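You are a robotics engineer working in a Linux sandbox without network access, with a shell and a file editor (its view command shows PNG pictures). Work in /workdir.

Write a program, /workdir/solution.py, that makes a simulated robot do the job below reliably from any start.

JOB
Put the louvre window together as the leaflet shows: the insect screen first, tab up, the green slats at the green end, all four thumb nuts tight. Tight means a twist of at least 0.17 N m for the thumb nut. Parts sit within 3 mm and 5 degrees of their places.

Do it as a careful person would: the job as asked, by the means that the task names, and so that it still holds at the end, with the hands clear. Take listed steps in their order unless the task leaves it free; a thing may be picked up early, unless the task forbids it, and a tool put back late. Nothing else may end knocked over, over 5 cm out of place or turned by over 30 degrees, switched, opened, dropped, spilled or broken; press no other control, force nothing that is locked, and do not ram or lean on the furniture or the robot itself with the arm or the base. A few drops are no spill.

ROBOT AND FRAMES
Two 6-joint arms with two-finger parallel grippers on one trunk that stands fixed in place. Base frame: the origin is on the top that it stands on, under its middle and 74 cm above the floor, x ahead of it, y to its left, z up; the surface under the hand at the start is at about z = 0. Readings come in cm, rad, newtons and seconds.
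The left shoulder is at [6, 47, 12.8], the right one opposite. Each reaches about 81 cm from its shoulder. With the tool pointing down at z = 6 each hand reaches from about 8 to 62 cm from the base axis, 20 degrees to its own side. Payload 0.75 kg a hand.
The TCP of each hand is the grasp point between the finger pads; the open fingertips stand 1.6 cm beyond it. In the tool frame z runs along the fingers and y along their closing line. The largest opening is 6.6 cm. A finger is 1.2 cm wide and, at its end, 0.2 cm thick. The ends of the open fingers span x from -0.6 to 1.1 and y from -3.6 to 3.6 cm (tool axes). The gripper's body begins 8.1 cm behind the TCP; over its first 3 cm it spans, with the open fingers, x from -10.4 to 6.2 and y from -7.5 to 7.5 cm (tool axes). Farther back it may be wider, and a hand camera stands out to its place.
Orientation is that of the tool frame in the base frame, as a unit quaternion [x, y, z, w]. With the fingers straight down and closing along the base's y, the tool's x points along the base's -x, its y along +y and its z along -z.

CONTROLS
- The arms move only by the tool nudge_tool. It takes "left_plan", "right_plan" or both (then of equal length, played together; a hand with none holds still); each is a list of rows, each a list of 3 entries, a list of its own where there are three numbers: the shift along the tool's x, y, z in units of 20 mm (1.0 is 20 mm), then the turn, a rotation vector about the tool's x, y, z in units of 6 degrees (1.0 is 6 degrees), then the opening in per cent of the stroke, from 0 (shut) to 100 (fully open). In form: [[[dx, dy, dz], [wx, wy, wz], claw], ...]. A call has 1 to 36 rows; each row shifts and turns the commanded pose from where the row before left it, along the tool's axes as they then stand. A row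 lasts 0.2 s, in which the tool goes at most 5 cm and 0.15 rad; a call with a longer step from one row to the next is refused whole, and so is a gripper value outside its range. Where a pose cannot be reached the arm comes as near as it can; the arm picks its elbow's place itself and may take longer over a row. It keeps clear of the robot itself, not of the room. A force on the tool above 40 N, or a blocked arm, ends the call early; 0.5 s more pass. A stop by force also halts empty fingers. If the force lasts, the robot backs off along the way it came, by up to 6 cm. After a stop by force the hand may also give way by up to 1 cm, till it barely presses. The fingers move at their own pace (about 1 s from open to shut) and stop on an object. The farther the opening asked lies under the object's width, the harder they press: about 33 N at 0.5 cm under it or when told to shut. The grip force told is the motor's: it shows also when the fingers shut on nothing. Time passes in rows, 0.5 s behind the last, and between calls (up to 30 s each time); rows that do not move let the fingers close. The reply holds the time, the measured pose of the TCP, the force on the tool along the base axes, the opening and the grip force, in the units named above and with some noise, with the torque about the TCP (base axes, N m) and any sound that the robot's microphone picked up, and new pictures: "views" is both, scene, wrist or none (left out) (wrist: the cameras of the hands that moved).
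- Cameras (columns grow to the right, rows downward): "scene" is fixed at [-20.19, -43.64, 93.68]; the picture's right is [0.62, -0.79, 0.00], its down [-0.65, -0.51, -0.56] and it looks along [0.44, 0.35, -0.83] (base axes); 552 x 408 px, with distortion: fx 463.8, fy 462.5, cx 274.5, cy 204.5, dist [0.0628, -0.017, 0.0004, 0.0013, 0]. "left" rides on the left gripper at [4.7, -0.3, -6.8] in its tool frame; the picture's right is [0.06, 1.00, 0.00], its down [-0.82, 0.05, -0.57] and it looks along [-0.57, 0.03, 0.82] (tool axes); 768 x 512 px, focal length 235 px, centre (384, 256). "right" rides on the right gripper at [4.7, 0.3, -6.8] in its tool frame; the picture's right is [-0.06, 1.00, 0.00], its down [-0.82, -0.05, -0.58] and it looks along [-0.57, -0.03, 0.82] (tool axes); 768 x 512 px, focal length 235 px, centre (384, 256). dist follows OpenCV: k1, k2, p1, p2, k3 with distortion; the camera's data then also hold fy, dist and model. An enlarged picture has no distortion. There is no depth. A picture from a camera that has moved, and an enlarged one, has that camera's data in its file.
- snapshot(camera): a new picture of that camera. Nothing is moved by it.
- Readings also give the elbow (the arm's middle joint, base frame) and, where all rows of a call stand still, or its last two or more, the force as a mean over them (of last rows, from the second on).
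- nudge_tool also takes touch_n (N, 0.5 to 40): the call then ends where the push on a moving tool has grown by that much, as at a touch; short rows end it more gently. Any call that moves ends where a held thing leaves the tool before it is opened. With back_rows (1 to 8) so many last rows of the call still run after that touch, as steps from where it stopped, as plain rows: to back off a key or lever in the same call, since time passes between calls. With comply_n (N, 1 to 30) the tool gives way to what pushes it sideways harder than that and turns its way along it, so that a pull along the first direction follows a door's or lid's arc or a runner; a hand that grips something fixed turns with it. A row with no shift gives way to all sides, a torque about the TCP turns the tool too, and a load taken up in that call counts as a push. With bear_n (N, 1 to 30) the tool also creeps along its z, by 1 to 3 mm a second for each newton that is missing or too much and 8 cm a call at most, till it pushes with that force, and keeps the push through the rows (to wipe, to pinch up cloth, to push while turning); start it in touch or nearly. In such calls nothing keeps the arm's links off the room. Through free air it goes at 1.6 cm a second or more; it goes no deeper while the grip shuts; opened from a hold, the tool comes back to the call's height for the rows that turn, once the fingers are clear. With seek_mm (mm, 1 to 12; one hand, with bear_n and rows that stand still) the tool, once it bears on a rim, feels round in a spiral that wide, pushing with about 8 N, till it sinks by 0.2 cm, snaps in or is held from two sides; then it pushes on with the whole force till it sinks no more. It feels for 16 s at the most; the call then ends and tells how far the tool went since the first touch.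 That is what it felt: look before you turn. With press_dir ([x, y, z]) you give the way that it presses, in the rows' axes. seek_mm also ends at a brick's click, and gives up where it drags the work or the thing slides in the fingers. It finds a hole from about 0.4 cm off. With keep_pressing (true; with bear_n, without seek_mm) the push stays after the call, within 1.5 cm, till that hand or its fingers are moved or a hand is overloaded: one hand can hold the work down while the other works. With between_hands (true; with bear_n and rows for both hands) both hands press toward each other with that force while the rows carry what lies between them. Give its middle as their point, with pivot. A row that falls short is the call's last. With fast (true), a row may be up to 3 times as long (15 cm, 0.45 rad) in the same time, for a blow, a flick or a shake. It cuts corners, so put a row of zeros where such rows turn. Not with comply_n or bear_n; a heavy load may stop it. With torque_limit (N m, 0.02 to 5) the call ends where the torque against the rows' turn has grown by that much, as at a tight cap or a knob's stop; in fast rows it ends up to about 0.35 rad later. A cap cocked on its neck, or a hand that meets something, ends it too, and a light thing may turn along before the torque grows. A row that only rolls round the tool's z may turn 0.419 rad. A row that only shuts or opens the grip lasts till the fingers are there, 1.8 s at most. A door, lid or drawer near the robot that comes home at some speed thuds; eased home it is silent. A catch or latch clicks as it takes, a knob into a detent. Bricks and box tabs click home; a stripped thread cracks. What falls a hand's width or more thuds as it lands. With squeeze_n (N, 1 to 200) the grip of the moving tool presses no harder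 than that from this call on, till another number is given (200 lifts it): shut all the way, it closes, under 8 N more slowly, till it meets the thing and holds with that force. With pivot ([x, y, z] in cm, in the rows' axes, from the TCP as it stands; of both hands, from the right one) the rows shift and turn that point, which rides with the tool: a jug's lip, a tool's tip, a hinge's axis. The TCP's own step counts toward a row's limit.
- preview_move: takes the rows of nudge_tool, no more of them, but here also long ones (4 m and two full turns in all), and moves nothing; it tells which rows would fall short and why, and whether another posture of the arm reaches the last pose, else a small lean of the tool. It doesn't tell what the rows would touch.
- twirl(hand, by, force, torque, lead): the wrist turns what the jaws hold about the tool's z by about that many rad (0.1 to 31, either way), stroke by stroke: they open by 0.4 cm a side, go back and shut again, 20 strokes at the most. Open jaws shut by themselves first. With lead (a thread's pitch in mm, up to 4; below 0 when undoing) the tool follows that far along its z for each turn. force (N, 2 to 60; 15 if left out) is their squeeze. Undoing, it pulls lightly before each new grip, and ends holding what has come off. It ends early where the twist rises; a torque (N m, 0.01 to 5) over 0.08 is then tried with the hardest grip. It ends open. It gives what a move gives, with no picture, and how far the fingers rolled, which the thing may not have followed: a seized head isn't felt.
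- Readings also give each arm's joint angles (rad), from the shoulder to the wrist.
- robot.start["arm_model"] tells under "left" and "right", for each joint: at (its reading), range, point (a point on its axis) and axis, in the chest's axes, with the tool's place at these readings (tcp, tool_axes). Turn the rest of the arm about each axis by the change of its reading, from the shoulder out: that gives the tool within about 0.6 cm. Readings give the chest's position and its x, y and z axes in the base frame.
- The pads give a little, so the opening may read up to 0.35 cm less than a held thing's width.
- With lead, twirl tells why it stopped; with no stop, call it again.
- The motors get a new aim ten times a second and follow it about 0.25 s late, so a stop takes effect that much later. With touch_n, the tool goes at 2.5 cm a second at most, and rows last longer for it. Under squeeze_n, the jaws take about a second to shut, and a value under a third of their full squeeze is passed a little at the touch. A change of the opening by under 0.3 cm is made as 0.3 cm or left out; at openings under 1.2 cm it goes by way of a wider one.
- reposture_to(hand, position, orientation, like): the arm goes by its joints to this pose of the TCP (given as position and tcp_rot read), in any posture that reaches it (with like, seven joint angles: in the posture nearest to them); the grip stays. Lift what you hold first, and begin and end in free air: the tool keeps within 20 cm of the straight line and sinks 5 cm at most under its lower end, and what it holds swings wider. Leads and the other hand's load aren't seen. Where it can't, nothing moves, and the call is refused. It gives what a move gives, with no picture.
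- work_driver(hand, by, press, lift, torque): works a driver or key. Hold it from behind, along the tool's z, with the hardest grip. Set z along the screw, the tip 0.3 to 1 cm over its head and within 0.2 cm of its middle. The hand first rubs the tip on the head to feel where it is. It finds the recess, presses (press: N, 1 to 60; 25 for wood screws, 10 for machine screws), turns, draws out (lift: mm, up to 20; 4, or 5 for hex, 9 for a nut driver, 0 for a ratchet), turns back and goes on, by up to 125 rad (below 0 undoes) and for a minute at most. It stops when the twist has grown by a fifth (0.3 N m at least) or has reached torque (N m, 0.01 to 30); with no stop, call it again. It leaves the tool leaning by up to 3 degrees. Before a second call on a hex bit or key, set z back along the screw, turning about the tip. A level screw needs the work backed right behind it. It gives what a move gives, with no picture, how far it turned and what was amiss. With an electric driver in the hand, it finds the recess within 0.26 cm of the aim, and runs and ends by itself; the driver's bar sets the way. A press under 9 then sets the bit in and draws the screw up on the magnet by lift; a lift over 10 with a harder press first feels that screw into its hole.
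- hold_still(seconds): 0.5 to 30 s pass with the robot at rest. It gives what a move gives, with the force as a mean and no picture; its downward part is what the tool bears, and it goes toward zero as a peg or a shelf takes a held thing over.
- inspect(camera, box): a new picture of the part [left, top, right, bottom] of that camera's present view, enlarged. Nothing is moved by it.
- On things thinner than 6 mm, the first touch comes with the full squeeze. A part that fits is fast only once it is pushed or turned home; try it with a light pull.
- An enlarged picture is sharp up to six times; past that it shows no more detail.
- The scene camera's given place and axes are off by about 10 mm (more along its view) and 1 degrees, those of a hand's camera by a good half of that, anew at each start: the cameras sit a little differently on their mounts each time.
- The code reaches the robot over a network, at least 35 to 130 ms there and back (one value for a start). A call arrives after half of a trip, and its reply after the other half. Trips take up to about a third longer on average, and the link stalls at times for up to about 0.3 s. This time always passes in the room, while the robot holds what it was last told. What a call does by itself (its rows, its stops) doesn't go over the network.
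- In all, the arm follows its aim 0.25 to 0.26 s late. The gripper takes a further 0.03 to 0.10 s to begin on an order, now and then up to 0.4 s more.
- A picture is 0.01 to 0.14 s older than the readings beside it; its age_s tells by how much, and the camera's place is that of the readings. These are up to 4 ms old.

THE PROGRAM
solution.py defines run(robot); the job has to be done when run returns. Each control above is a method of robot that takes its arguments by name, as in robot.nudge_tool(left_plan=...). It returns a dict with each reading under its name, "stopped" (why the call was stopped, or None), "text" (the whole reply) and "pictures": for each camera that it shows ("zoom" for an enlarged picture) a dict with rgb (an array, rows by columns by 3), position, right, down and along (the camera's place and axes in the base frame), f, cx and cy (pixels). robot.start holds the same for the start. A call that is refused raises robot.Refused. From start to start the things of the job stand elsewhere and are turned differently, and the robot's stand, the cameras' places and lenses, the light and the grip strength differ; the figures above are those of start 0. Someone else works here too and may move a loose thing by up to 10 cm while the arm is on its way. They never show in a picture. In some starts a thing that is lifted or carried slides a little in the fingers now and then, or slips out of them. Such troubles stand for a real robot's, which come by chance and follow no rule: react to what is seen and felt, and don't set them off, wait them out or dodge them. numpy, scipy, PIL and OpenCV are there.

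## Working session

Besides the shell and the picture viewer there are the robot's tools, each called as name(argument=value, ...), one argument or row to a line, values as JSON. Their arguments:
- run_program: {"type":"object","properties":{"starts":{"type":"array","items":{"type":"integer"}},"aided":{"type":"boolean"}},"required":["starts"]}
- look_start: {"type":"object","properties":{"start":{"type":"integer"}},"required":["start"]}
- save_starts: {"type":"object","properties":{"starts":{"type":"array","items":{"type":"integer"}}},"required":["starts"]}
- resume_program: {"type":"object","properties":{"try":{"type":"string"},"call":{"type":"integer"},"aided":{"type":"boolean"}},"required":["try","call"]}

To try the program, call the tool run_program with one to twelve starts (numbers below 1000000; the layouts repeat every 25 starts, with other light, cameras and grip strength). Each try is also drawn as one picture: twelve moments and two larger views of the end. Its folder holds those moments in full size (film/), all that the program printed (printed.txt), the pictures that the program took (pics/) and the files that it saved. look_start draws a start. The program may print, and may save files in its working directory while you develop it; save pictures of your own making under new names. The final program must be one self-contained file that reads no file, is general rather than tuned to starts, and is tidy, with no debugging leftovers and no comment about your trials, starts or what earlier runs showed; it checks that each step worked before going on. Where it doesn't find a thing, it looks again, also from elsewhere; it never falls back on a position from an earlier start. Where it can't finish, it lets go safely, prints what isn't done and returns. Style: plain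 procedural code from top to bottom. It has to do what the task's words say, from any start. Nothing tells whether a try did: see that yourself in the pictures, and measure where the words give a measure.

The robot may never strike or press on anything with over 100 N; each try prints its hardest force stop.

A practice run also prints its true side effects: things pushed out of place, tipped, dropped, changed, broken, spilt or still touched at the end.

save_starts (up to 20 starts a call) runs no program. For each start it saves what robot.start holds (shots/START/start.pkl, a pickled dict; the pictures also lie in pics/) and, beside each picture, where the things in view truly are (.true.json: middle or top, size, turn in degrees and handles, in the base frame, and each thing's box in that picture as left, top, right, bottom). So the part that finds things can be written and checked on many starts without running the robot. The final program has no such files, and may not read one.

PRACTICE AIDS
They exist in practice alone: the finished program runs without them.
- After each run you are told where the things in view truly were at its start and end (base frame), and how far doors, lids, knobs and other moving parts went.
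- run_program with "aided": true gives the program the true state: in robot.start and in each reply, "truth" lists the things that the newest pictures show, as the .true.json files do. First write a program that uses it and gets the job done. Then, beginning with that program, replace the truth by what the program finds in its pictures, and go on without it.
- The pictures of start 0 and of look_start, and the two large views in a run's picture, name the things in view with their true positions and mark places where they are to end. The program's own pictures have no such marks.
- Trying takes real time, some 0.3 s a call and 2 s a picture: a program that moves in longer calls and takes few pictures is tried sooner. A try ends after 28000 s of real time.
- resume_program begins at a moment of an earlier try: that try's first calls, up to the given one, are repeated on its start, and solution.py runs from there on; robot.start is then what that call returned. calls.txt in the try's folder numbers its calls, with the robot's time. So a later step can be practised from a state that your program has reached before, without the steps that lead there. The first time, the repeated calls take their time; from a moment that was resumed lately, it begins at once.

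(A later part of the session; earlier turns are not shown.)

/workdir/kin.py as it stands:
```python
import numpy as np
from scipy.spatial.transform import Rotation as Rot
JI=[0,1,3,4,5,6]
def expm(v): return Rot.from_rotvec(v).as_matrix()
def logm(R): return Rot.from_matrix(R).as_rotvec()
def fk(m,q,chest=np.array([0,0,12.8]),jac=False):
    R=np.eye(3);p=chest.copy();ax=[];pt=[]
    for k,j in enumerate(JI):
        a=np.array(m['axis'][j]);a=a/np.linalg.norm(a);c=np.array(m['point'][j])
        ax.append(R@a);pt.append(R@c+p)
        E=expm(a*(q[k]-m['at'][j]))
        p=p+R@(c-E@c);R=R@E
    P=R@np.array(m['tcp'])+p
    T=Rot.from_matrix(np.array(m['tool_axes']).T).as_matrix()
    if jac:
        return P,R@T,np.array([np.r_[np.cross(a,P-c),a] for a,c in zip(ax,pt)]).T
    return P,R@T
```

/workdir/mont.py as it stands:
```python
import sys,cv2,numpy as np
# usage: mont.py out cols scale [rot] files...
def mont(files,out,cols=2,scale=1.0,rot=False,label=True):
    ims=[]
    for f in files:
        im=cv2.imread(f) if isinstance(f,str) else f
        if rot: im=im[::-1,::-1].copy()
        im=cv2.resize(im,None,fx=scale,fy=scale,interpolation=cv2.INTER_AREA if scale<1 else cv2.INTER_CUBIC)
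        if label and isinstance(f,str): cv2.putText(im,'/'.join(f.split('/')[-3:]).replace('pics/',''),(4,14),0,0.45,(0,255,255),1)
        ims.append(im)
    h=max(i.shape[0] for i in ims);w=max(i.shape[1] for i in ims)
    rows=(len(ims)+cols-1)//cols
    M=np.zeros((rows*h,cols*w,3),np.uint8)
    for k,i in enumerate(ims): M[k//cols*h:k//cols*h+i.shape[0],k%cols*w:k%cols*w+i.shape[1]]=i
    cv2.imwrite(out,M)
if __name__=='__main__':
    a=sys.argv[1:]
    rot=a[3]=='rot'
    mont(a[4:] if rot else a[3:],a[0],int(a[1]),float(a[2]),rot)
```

View /workdir/v/a.png

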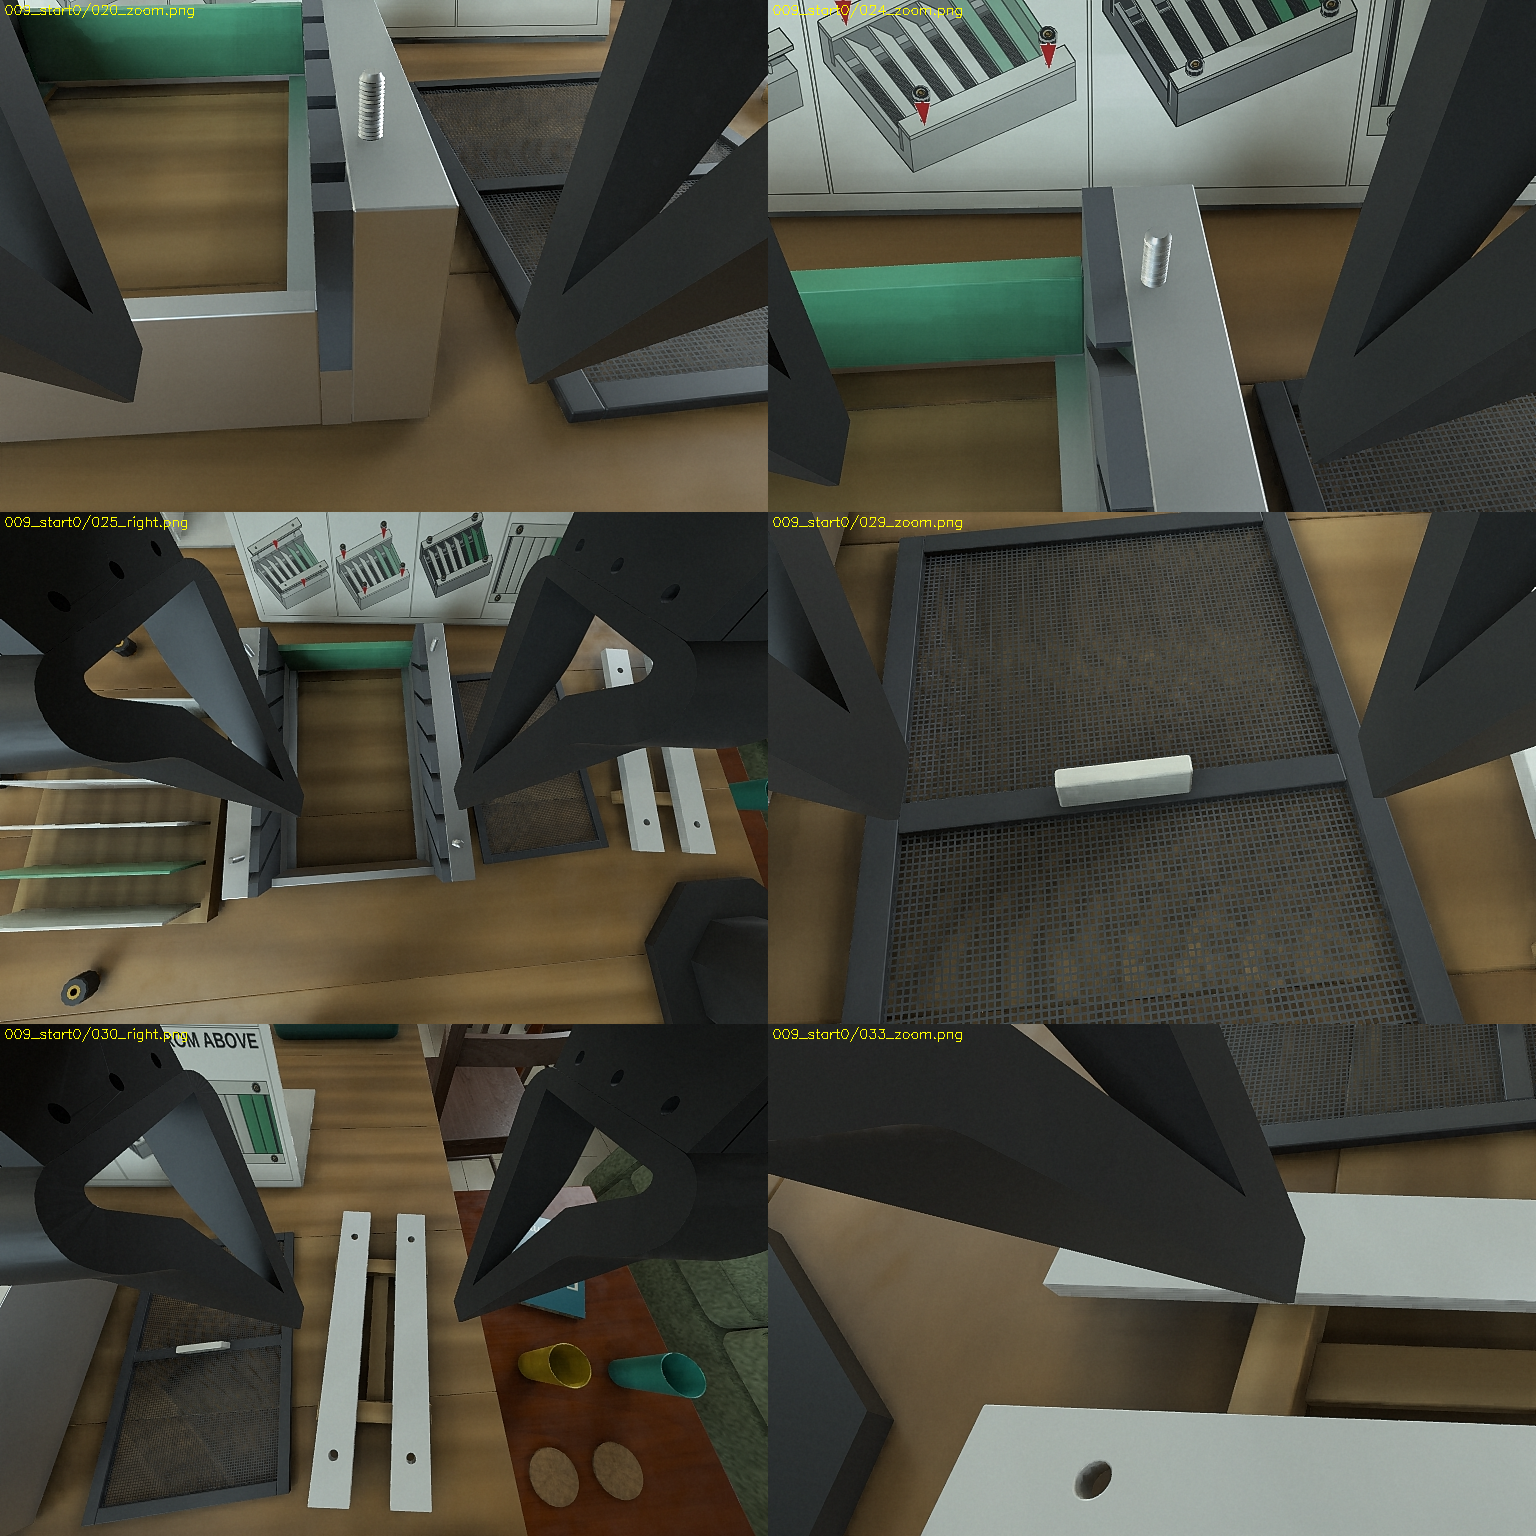

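View /workdir/v/b.png

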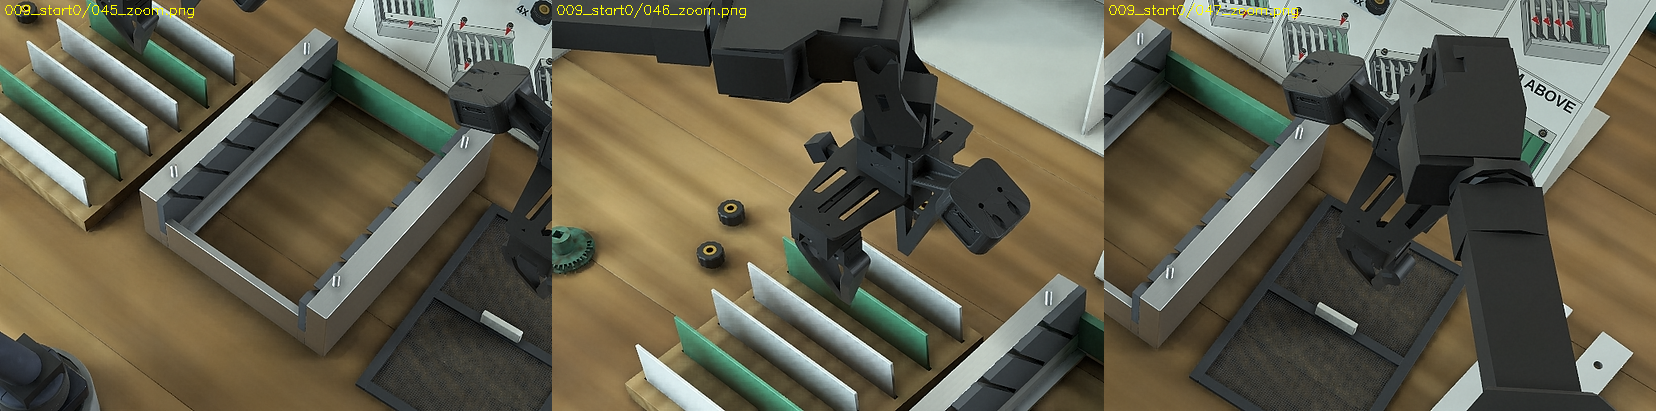

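```bash
cd /workdir; cat > geo0.py <<'E'
import pickle,numpy as np,cv2
from scipy.optimize import least_squares
from kin import *
np.set_printoptions(precision=3,suppress=True,linewidth=200)
log=pickle.load(open('runs/009_start0/log.pkl','rb'))
pics=[list(r['pictures'].values())[0] for r in log]
names='004 005 006 007 008 009 011 012 013 014 015 018 019 020 023 024 025 028 029 030 031 033 037 038 039 040 042 044 045 046 047 049 050 052 053'.split()
PIC=dict(zip(names,pics))
P0=dict(L=13.3,W=11,H=7,vb=8.8,vl=7.9,zc=6.5,zl=2.0,hr=4.5,ui=12.5,vg=7.0,zg=0.3,us=10.3,vs=9.45,pitch=3.8,
 a0=-12.2,a1=-11.0,b0=-12.2,b1=-11.0,z0=7,z1=6.5,e0u=-7.5,e0z=2.3,e1u=-7.2,e1z=2.6,k0u=-11.2,k0z=6.0,k1u=-11,k1z=6.3)
def pts(p):
    g=type('o',(),p)
    L,W,H,vb,vl,zc,zl,hr,ui,vg,zg,us,vs,t=[p[k] for k in 'L W H vb vl zc zl hr ui vg zg us vs pitch'.split()]
    return {
 '011':[((-L,W,H),(226,206)),((-L,vb,H),(214,271)),((-L,vl,zc),(208,300)),((-L,vl,hr),(236,374)),((-ui,vl,hr),(266,374)),((-ui,vl,zl),(284,417)),((-ui,vl,zg),(293,452)),((-us,vs,8.8),(358,189)),
   ((g.a1,vb,H),(304,268)),((g.b1,vl,zc),(304,296)),((g.b0,vl,zc),(261,297)),((g.a1+t,vb,H),(484,262)),((g.b1+t,vl,zc),(483,290)),((g.a1+2*t,vb,H),(662,255)),((g.b1+2*t,vl,zc),(659,283)),
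   ((g.e0u,vl,g.e0z),(449,406)),((g.e1u,vl,g.e1z),(460,400)),((g.e0u+t,vl,g.e0z),(594,398)),((g.e1u+t,vl,g.e1z),(605,392))],
 '007':[((g.a1+2*t,vb,H),(203,225)),((g.b1+2*t,vl,zc),(204,253)),((g.a0+2*t,vb,H),(147,227)),((g.b0+2*t,vl,zc),(146,255)),
   ((g.a1+3*t,vb,H),(445,218)),((g.b1+3*t,vl,zc),(443,246)),((g.a0+3*t,vb,H),(390,220)),((g.b0+3*t,vl,zc),(390,248)),((g.a1+4*t,vb,H),(678,207)),
   ((g.k1u+2*t,vl,g.k1z),(208,268)),((g.k1u+3*t,vl,g.k1z),(446,260)),((g.k0u+2*t,vl,g.k0z),(177,271)),
   ((g.e0u+t,vl,g.e0z),(194,451)),((g.e1u+t,vl,g.e1z),(209,442)),((g.e0u+2*t,vl,g.e0z),(403,441)),((g.e1u+2*t,vl,g.e1z),(417,432)),((g.e0u+3*t,vl,g.e0z),(605,431)),((g.e1u+3*t,vl,g.e1z),(620,421))],
 '005':[((-us,vs,8.8),(146,194)),((us,vs,8.8),(610,174)),((L,W,H),(660,181)),((g.e1u,vl,g.e1z),(229,313)),((g.e1u+t,vl,g.e1z),(308,308)),((g.e1u+2*t,vl,g.e1z),(387,304)),((g.e1u+4*t,vl,g.e1z),(540,295)),((g.a1+t,vb,H),(216,232)),((g.a1+5*t,vb,H),(570,215))],
 '013':[((L,W,H),(493,206)),((L,vb,H),(510,257)),((us,vs,8.8),(397,194)),((g.a1+5*t,vb,H),(328,264)),((g.b1+5*t,vl,zc),(326,286)),((g.a1+4*t,vb,H),(171,271)),((g.e1u+3*t,vl,g.e1z),(168,402)),((g.e1u+4*t,vl,g.e1z),(303,395)),((ui,vl,zg),(452,438))],
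 '020':[((-L,-W,H),(458,207)),((-L,-vb,H),(355,211)),((-L,-vl,zc),(312,226)),((-L,-vl,hr),(316,311)),((-ui,-vl,hr),(315,290)),((-L,-vl,zl),(320,371)),((-L,-vb,zl),(353,370)),((-L,-vl,0),(322,424)),((-L,-W,0),(430,416)),((-us,-vs,8.8),(372,74)),((ui,-vl,zg),(304,73)),((ui,-vg,zg),(288,74))],
 '024':[((L,-W,H),(425,185)),((L,-vb,H),(345,187)),((L,-vl,zc),(314,189)),((us,-vs,8.8),(390,237)),((L,-vl,hr),(314,257)),((ui,-vl,zg),(317,354)),((ui,-vg,zg),(287,356)),((g.a1+5*t,-vb,H),(361,343)),((g.b1+5*t,-vl,zc),(326,347))],
 '025':[((-L,W,H),(222,386)),((-L,vb,H),(248,385)),((-L,-W,H),(475,367)),((-L,-vb,H),(452,369)),((L,-W,H),(443,111)),((L,-vb,H),(426,112)),((L,vb,H),(259,116)),((-us,vs,8.8),(233,348)),((-us,-vs,8.8),(461,333)),((us,-vs,8.8),(438,128)),((ui,vg,zg),(297,160)),((ui,-vg,zg),(404,157))],
 }
free=[k for k in P0 if k not in('L','W')]
ims=list(pts(P0))
def cams(x):
    out={}
    for i,n in enumerate(ims):
        pic=PIC[n];d=x[6*i:6*i+6]
        C=np.array([pic['right'],pic['down'],pic['along']]).T
        out[n]=(expm(d[3:])@C,pic['position']-[33.8,-4.6,0]+d[:3])
    return out
def res(x,show=False):
    p=dict(P0);p.update(zip(free,x[6*len(ims):]));o=[]
    for n,(C,c) in cams(x).items():
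        pic=PIC[n]
        X=np.array([a for a,b in pts(p)[n]],float);uv=np.array([b for a,b in pts(p)[n]],float)
        uv=np.array([768,512])-uv-0.5
        Q=(X-c)@C
        e=Q[:,:2]/Q[:,2:]*pic['f']+[pic['cx'],pic['cy']]-uv
        o.append(e.ravel())
        if show: print(n,np.abs(e).max(1).round(1))
    o.append(0.1*(x[6*len(ims):]-[P0[k] for k in free]))
    return np.concatenate(o)
x=np.r_[np.zeros(6*len(ims)),[P0[k] for k in free]]
s=least_squares(res,x,loss='soft_l1');res(s.x,True)
print({k:round(float(v),3) for k,v in zip(free,s.x[6*len(ims):])})
for i,n in enumerate(ims): print(n,s.x[6*i:6*i+3],np.degrees(s.x[6*i+3:6*i+6]))
E
python3 geo0.py
```

```text
011 [0.8 0.4 0.1 0.4 1.7 2.1 1.5 0.1 3.4 3.  1.  0.3 0.4 5.6 2.8 1.6 1.  0.1 0.6]
007 [6.4 5.  2.3 1.8 1.8 1.6 3.8 1.9 2.8 2.1 2.5 0.  2.  0.6 0.6 0.4 0.5 1.2]
005 [0.5 0.7 0.4 0.6 0.1 0.2 1.2 1.8 2.4]
013 [0.3 7.5 2.8 2.3 0.4 1.1 0.1 0.8 2.9]
020 [ 1.3  1.8 12.5  1.7  1.6  0.5  0.9  0.9  3.4  0.4  0.1  0.5]
024 [0.5 0.8 0.2 0.3 0.6 0.9 0.6 0.6 0.6]
025 [0.6 0.6 0.5 0.5 0.8 1.8 2.2 1.5 0.3 0.7 1.4 2.5]
{'H': 7.194, 'vb': 8.84, 'vl': 8.017, 'zc': 7.191, 'zl': 2.299, 'hr': 4.445, 'ui': 12.565, 'vg': 7.043, 'zg': 0.337, 'us': 10.016, 'vs': 9.541, 'pitch': 3.915, 'a0': -12.237, 'a1': -11.253, 'b0': -12.187, 'b1': -11.338, 'z0': 7.0, 'z1': 6.5, 'e0u': -8.105, 'e0z': 2.611, 'e1u': -7.835, 'e1z': 2.853, 'k0u': -11.73, 'k0z': 6.885, 'k1u': -11.267, 'k1z': 6.906}
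011 [ 0.056 -0.138  1.048] [-0.32  -0.886 -0.052]
007 [ 0.143 -0.316  0.845] [ 0.059 -0.402 -0.101]
005 [ 0.138 -0.112  0.859] [-0.124 -1.094 -0.506]
013 [ 0.376 -0.29   0.813] [ 0.17  -0.218  0.05 ]
020 [-0.4   -0.123  1.165] [ 0.734  0.527 -0.377]
024 [ 0.107 -0.235  1.053] [-0.347  0.647  0.249]
025 [0.12  0.045 0.968] [-0.929 -0.399 -0.423]
```

```bash
cd /workdir; cat > kin2.py <<'E'
import numpy as np
from scipy.spatial.transform import Rotation as Rot
JI=[0,1,3,4,5,6]
SH={'left':np.array([6,47,12.8]),'right':np.array([6,-47,12.8])}
def expm(v): return Rot.from_rotvec(v).as_matrix()
def logm(R): return Rot.from_matrix(R).as_rotvec()
def pose(r,h): return np.array(r[h+'_position']),Rot.from_quat(r[h+'_tcp_rot']).as_matrix()
from kin import fk
def ik(m,p,R,q):
    for i in range(30):
        P,Rm,J=fk(m,q,jac=True); d=np.linalg.solve(J,np.r_[p-P,logm(R@Rm.T)]);q=q+d/max(1,np.abs(d).max()/0.3)
        if np.abs(d).max()<1e-7: break
    return q
E
python3 - <<'E'
import pickle,numpy as np
from kin2 import *
np.set_printoptions(precision=1,suppress=True,linewidth=200)
rec=pickle.load(open('runs/009_start0/rec.pkl','rb'))
m=pickle.load(open('shots/0/start.pkl','rb'))['arm_model']['left']
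q0=rec[-1][0]
for j in range(6):
    print('joint',j)
    print(' cmd',np.array([(q-q0)[j]*1000 for q,r in rec[j*18:j*18+18]]))
    print(' got',np.array([(ik(m,*pose(r,'left'),q)-q0)[j]*1000 for q,r in rec[j*18:j*18+18]]))
    print(' enc',np.array([(np.array(r['left_joint angles'])[JI]-q0)[j]*1000 for q,r in rec[j*18:j*18+18]]))
print(np.array([(ik(m,*pose(r,'left'),q)-q0)*1000 for q,r in rec[54:72]]).T)
for k in range(15):
    s=pickle.load(open(f'shots/{k}/start.pkl','rb'));o=[]
    for h in ['left','right']:
        p,R=pose(s,h);pic=s['pictures'][h]
        C=np.array([pic['right'],pic['down'],pic['along']]).T
        o+=[(R.T@(pic['position']-p)).round(2).tolist(),np.degrees(logm(R.T@C))]
    print(k,*o)
E
```

```text
joint 0
 cmd [ 30.  35.  37.  39.  41.  43.  45.  30.  20.  10.   5.   0.  -5. -10. -12. -14. -30.   0.]
 got [ 33.8  37.3  40.   42.2  45.7  47.2  48.6  39.9  27.3  18.4  11.4  10.3   2.1  -0.7  -4.   -7.7 -23.2   0.4]
 enc [ 34.9  35.9  39.9  41.9  46.9  48.9  48.9  39.9  25.9  18.9  11.9   9.9   1.9  -0.1  -4.1  -7.1 -23.1   1.9]
joint 1
 cmd [ 30.  35.  37.  39.  41.  43.  45.  30.  20.  10.   5.   0.  -5. -10. -12. -14. -30.   0.]
 got [21.2 26.2 27.4 30.  30.2 31.8 36.9 35.1 35.5 35.1 33.5 34.7 26.5 22.9 22.1 21.5  2.5  1.8]
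 enc [21. 26. 26. 30. 30. 30. 35. 35. 35. 35. 35. 35. 26. 23. 23. 21.  2.  2.]
joint 2
 cmd [ 30.  35.  37.  39.  41.  43.  45.  30.  20.  10.   5.   0.  -5. -10. -12. -14. -30.   0.]
 got [ 34.2  42.   43.8  44.9  43.5  52.7  54.2  51.4  36.9  19.9  18.6  12.8   5.5   1.3   2.2   4.5 -21.8   0.2]
 enc [ 33.7  42.7  44.7  44.7  45.7  51.7  52.7  51.7  33.7  21.7  18.7  11.7   5.7   2.7   2.7   2.7 -20.3  -1.3]
joint 3
 cmd [ 30.  35.  37.  39.  41.  43.  45.  30.  20.  10.   5.   0.  -5. -10. -12. -14. -30.   0.]
 got [  6.7  23.2  23.1  23.1  23.   24.   23.8  20.3  13.1  -0.   -2.4  -5.4 -12.5 -16.7 -22.1 -22.1 -40.  -18.3]
 enc [  6.2  22.2  22.2  22.2  22.2  23.2  23.2  20.2  13.2   1.2  -2.8  -5.8  -9.8 -16.8 -21.8 -21.8 -38.8 -16.8]
joint 4
 cmd [ 30.  35.  37.  39.  41.  43.  45.  30.  20.  10.   5.   0.  -5. -10. -12. -14. -30.   0.]
 got [ 18.5  24.4  25.6  33.1  37.5  37.5  37.   36.1  29.5   4.5   3.    3.   -4.7  -5.2 -12.5 -12.7 -28.6  -9.3]
 enc [ 18.9  20.9  25.9  32.9  34.9  34.9  38.9  32.9  29.9   4.9   4.9   4.9  -5.1  -5.1 -14.1 -14.1 -29.1 -10.1]
joint 5
 cmd [ 30.  35.  37.  39.  41.  43.  45.  30.  20.  10.   5.   0.  -5. -10. -12. -14. -30.   0.]
 got [ 31.8  33.3  42.5  44.3  44.5  51.8  51.8  39.   30.5  21.8  18.4  15.8   4.3   4.3  -4.1  -1.9 -21.3   2.5]
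 enc [ 34.  34.  43.  43.  43.  51.  51.  39.  32.  22.  16.  16.   4.   2.  -4.  -4. -24.   1.]
[[  4.3   3.8   3.8   3.8   4.    4.2   4.2   4.1   4.4   4.6   3.8   3.9   4.7   4.1   3.9   3.8   3.6   4.3]
 [  3.5   3.5   3.5   3.5   3.    4.7   5.1   3.4   2.4   2.4   2.6   4.3   3.3   3.    3.7   3.3   4.8   3.4]
 [ -1.1  -1.3  -1.   -1.    0.   -2.2  -1.9   5.3  10.    9.8   9.4   5.6   7.5   6.8   6.    6.5   3.8   7.6]
 [  6.7  23.2  23.1  23.1  23.   24.   23.8  20.3  13.1  -0.   -2.4  -5.4 -12.5 -16.7 -22.1 -22.1 -40.  -18.3]
 [  1.    3.    2.7   2.7   2.2   5.5   4.7   0.9  -3.9  -1.7  -1.6   1.5   0.1   0.1   1.3   1.1  -0.7  -3.9]
 [  9.9   8.    8.1   8.1   8.5   7.8   8.1   4.1   5.1   5.7   2.9   4.8   7.7   5.5   3.9   3.9   5.3   6.6]]
0 [4.75, -0.22, -6.81] [-28.1 -26.3  83.6] [4.65, 0.34, -6.76] [-26.8 -28.4  90.2]
1 [4.66, -0.34, -6.8] [-28.1 -26.5  83.6] [4.76, 0.22, -6.75] [-26.9 -28.5  90.3]
2 [4.75, -0.23, -6.8] [-28.1 -26.6  83.6] [4.68, 0.36, -6.78] [-26.8 -28.5  90.2]
3 [4.85, -0.29, -6.71] [-28.1 -26.4  83.7] [4.79, 0.34, -6.77] [-26.7 -28.6  90.3]
4 [4.65, -0.24, -6.8] [-28.  -26.3  83.7] [4.65, 0.22, -6.79] [-26.7 -28.5  90.3]
5 [4.75, -0.35, -6.81] [-28.3 -26.4  83.6] [4.77, 0.3, -6.79] [-27.  -28.5  90.2]
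6 [4.64, -0.28, -6.77] [-28.1 -26.6  83.6] [4.68, 0.17, -6.78] [-26.8 -28.6  90.2]
7 [4.68, -0.25, -6.78] [-28.1 -26.4  83.6] [4.63, 0.25, -6.78] [-26.8 -28.5  90.2]
8 [4.67, -0.35, -6.78] [-28.1 -26.4  83.6] [4.76, 0.19, -6.72] [-26.9 -28.6  90.2]
9 [4.74, -0.22, -6.79] [-28.1 -26.6  83.6] [4.63, 0.36, -6.75] [-26.8 -28.5  90.2]
10 [4.72, -0.33, -6.81] [-28.  -26.4  83.7] [4.76, 0.32, -6.77] [-26.8 -28.6  90.3]
11 [4.65, -0.32, -6.8] [-28.1 -26.4  83.6] [4.7, 0.21, -6.73] [-26.9 -28.6  90.3]
12 [4.72, -0.34, -6.8] [-28.1 -26.3  83.6] [4.73, 0.29, -6.71] [-26.8 -28.4  90.2]
13 [4.76, -0.32, -6.8] [-28.2 -26.5  83.6] [4.76, 0.34, -6.74] [-26.8 -28.6  90.2]
14 [4.76, -0.3, -6.8] [-28.  -26.5  83.6] [4.74, 0.36, -6.75] [-26.8 -28.6  90.3]
```

```bash
cd /workdir; python3 - <<'E'
import cv2,numpy as np
from mont import mont
P='runs/009_start0/pics/'
g=lambda im:(255*(im/255.)**0.6).astype(np.uint8)
mont([g(cv2.imread(P+f+'_left.png')[::-1,::-1].copy()) for f in ['053','049','050','052']],'v/a.png',2,1.25)
E
```

```text
(no output)
```

View /workdir/v/a.png

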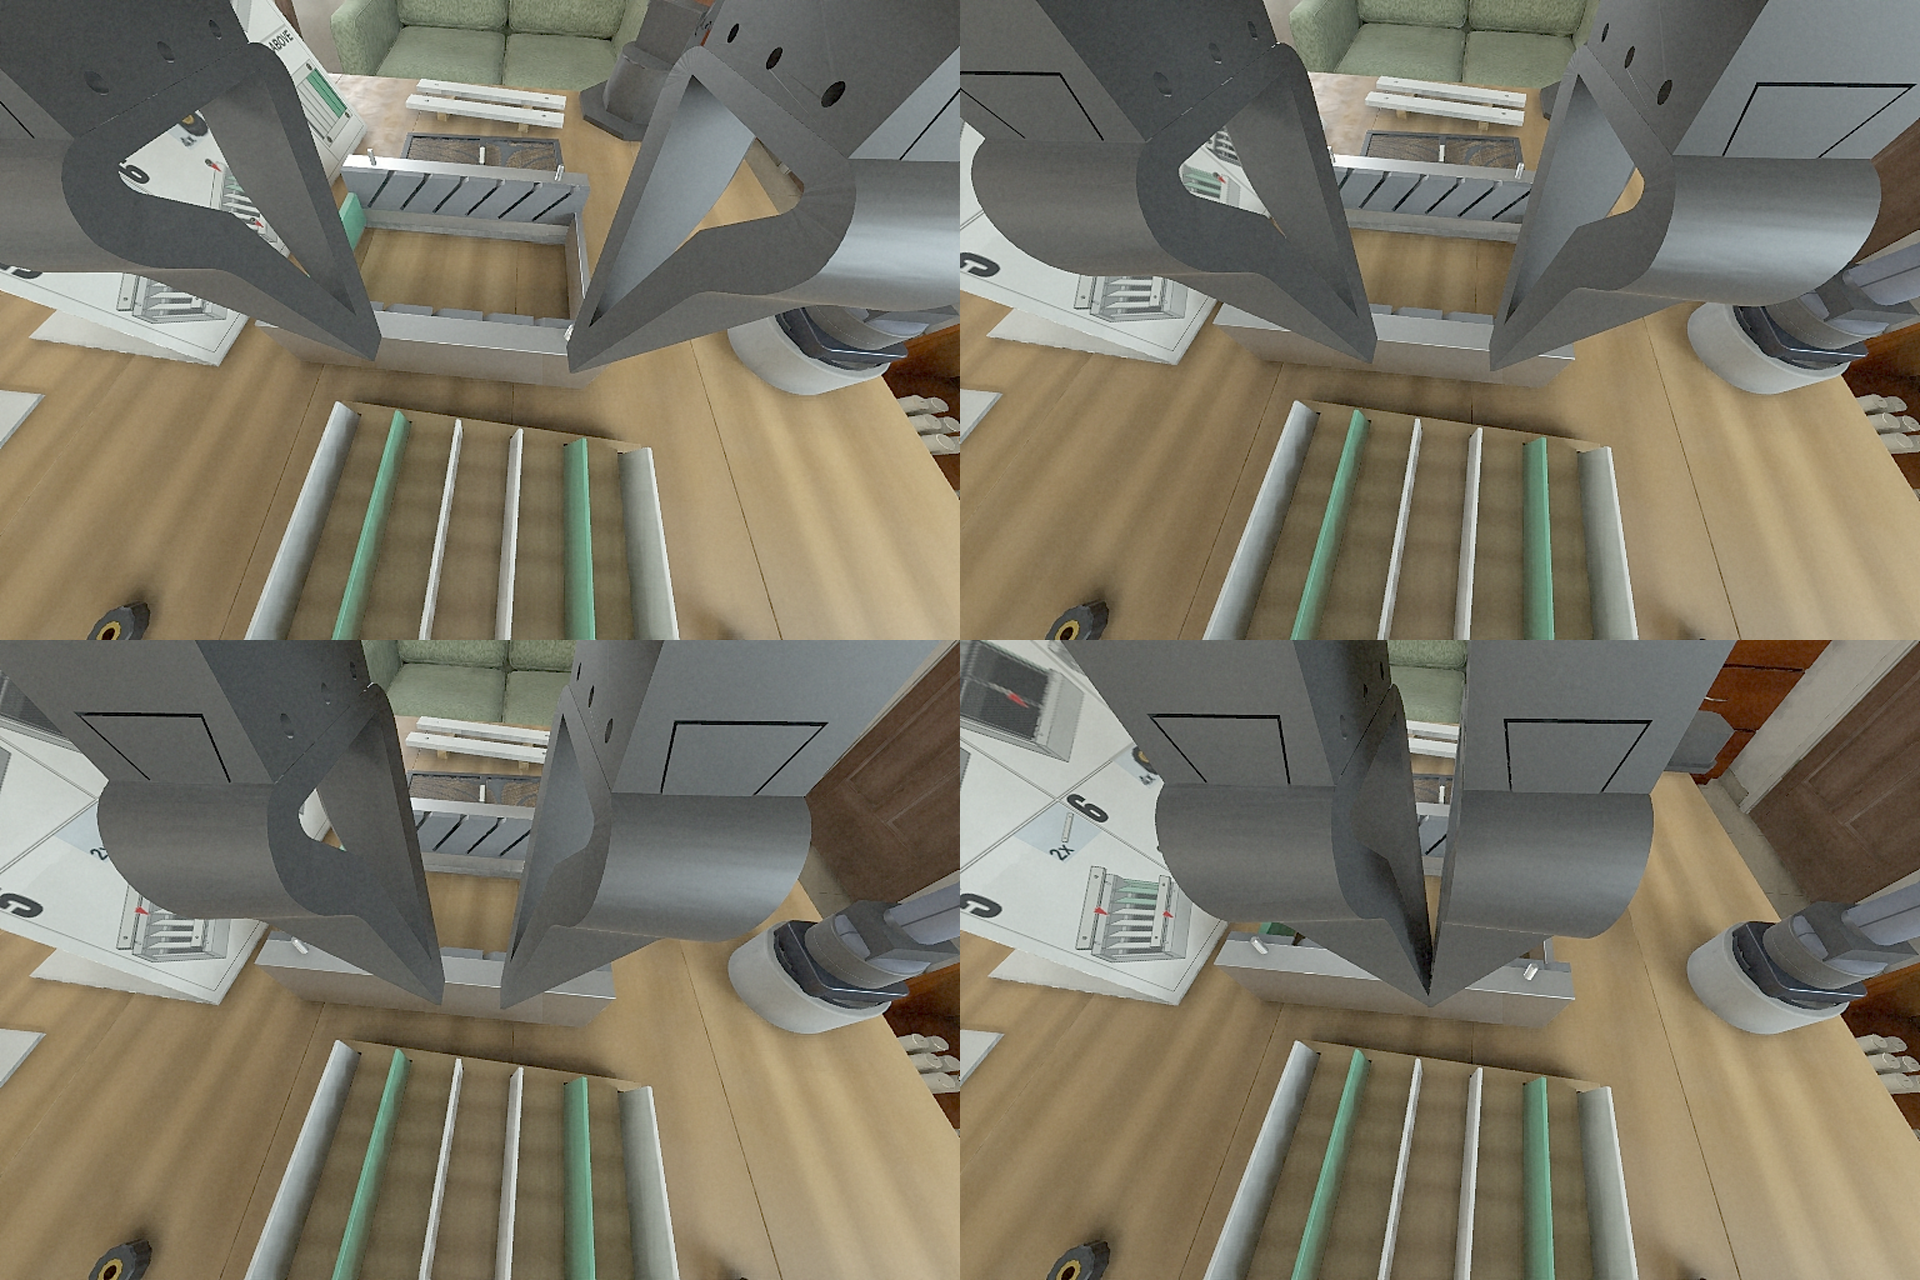

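```bash
cd /workdir; cat > geo1.py <<'E'
import pickle,numpy as np,cv2
from scipy.optimize import least_squares
from kin2 import *
np.set_printoptions(precision=3,suppress=True,linewidth=200)
log=pickle.load(open('runs/009_start0/log.pkl','rb'))
rs=[log[-1],log[-4],log[-3],log[-2]]
W=[r['left_width'] for r in rs];print(W)
pic=rs[0]['pictures']['left'];p,R=pose(rs[0],'left')
C=R.T@np.array([pic['right'],pic['down'],pic['along']]).T
N=None
off=[(0,0),(960,0),(0,640),(960,640)]
# name: (left-in-montage picks, right-in-montage picks)
obs={
'tipnear':([(375,361),(1373,363),(441,1005),(1428,1006)],[(571,374),(1491,372),(502,1010),N]),
'tipfar':([(381,333),(1378,336),(444,977),N],[(568,346),(1490,343),(502,981),N]),
'apex':([(361,315),(1366,319),N,N],[(590,328),(1504,324),N,N]),
'wintop':([(249,70),(1273,71),(368,712),N],[(695,73),(1580,74),(563,713),N]),
'junc_in':([(75,139),(1143,141),(274,783),(1334,786)],[(850,157),(1670,155),(612,793),(1468,790)]),
'junc_out':([N,(980,138),(105,781),(1163,785)],[N,(1872,158),(805,796),(1649,795)]),
'sq_in':([N,(1061,73),(203,714),(1278,715)],[N,(1756,84),(676,720),(1505,719)]),
'sq_out':([N,N,(78,713),(1150,714)],[N,(1916,85),(827,722),(1652,720)]),
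'knee_in':([(220,269),(1256,273),(352,916),(1388,918)],[(700,293),(1585,289),(552,926),N]),
'knee_out':([N,N,(283,913),(1300,921)],[N,(1665,298),(630,930),(1555,933)]),
'fartop':([(283,70),(1293,66),(387,703),(1403,703)],[(668,75),(1574,55),N,N]),
'hole1':([(216,29),(1253,36),(358,679),N],[(733,33),(1605,33),(579,671),N]),
'hole3':([(95,83),(1163,84),(286,725),N],[(834,95),(1664,92),(609,731),N]),
}
names=list(obs)
def res(x,show=False):
    c=x[:3];Cc=expm(x[3:6])@C;o=[]
    for i,n in enumerate(names):
        X=x[6+3*i:9+3*i];e=[]
        for s,l in zip((1,-1),obs[n]):
            for k,uv in enumerate(l):
                if uv is None: continue
                uv=np.array([768,512])-(np.array(uv)-off[k]+.5)/1.25
                Q=(np.array([X[0],s*(X[1]+W[k]/2),X[2]])-c)@Cc
                e+=list(Q[:2]/Q[2]*pic['f']+[384,256]-uv)
        if show: print(n,X,np.abs(e).max().round(1))
        o+=e
    o+=list(100*(x[6:9]-[.6,x[7],1.6]))+list(x[3:6]*100)
    return np.array(o)
x=np.r_[4.7,-.3,-6.8,0,0,0,np.tile([1,.5,-1],len(names))]
s=least_squares(res,x,loss='soft_l1');res(s.x,True);print(s.x[:3],np.degrees(s.x[3:6]))
E
python3 geo1.py
```

```text
[6.59, 4.0, 2.02, 0.0]
tipnear [0.6  0.05 1.6 ] 1.5
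tipfar [-0.335 -0.001  1.301] 1.4
apex [-0.18   0.232 -0.024] 3.8
wintop [-1.355  0.615 -5.853] 5.6
junc_in [ 1.869  0.713 -6.084] 3.0
junc_out [ 1.996  2.427 -6.137] 3.7
sq_in [ 1.924  0.983 -6.678] 4.9
sq_out [ 1.943  2.162 -6.684] 4.0
knee_in [ 1.903  0.525 -4.129] 6.1
knee_out [ 1.292  2.489 -3.323] 14.5
fartop [-2.785  0.818 -5.582] 10.1
hole1 [-1.196  0.712 -6.388] 6.3
hole3 [ 1.164  0.735 -6.376] 2.4
[ 5.011 -0.635 -7.526] [-0.567  0.    -0.221]
```

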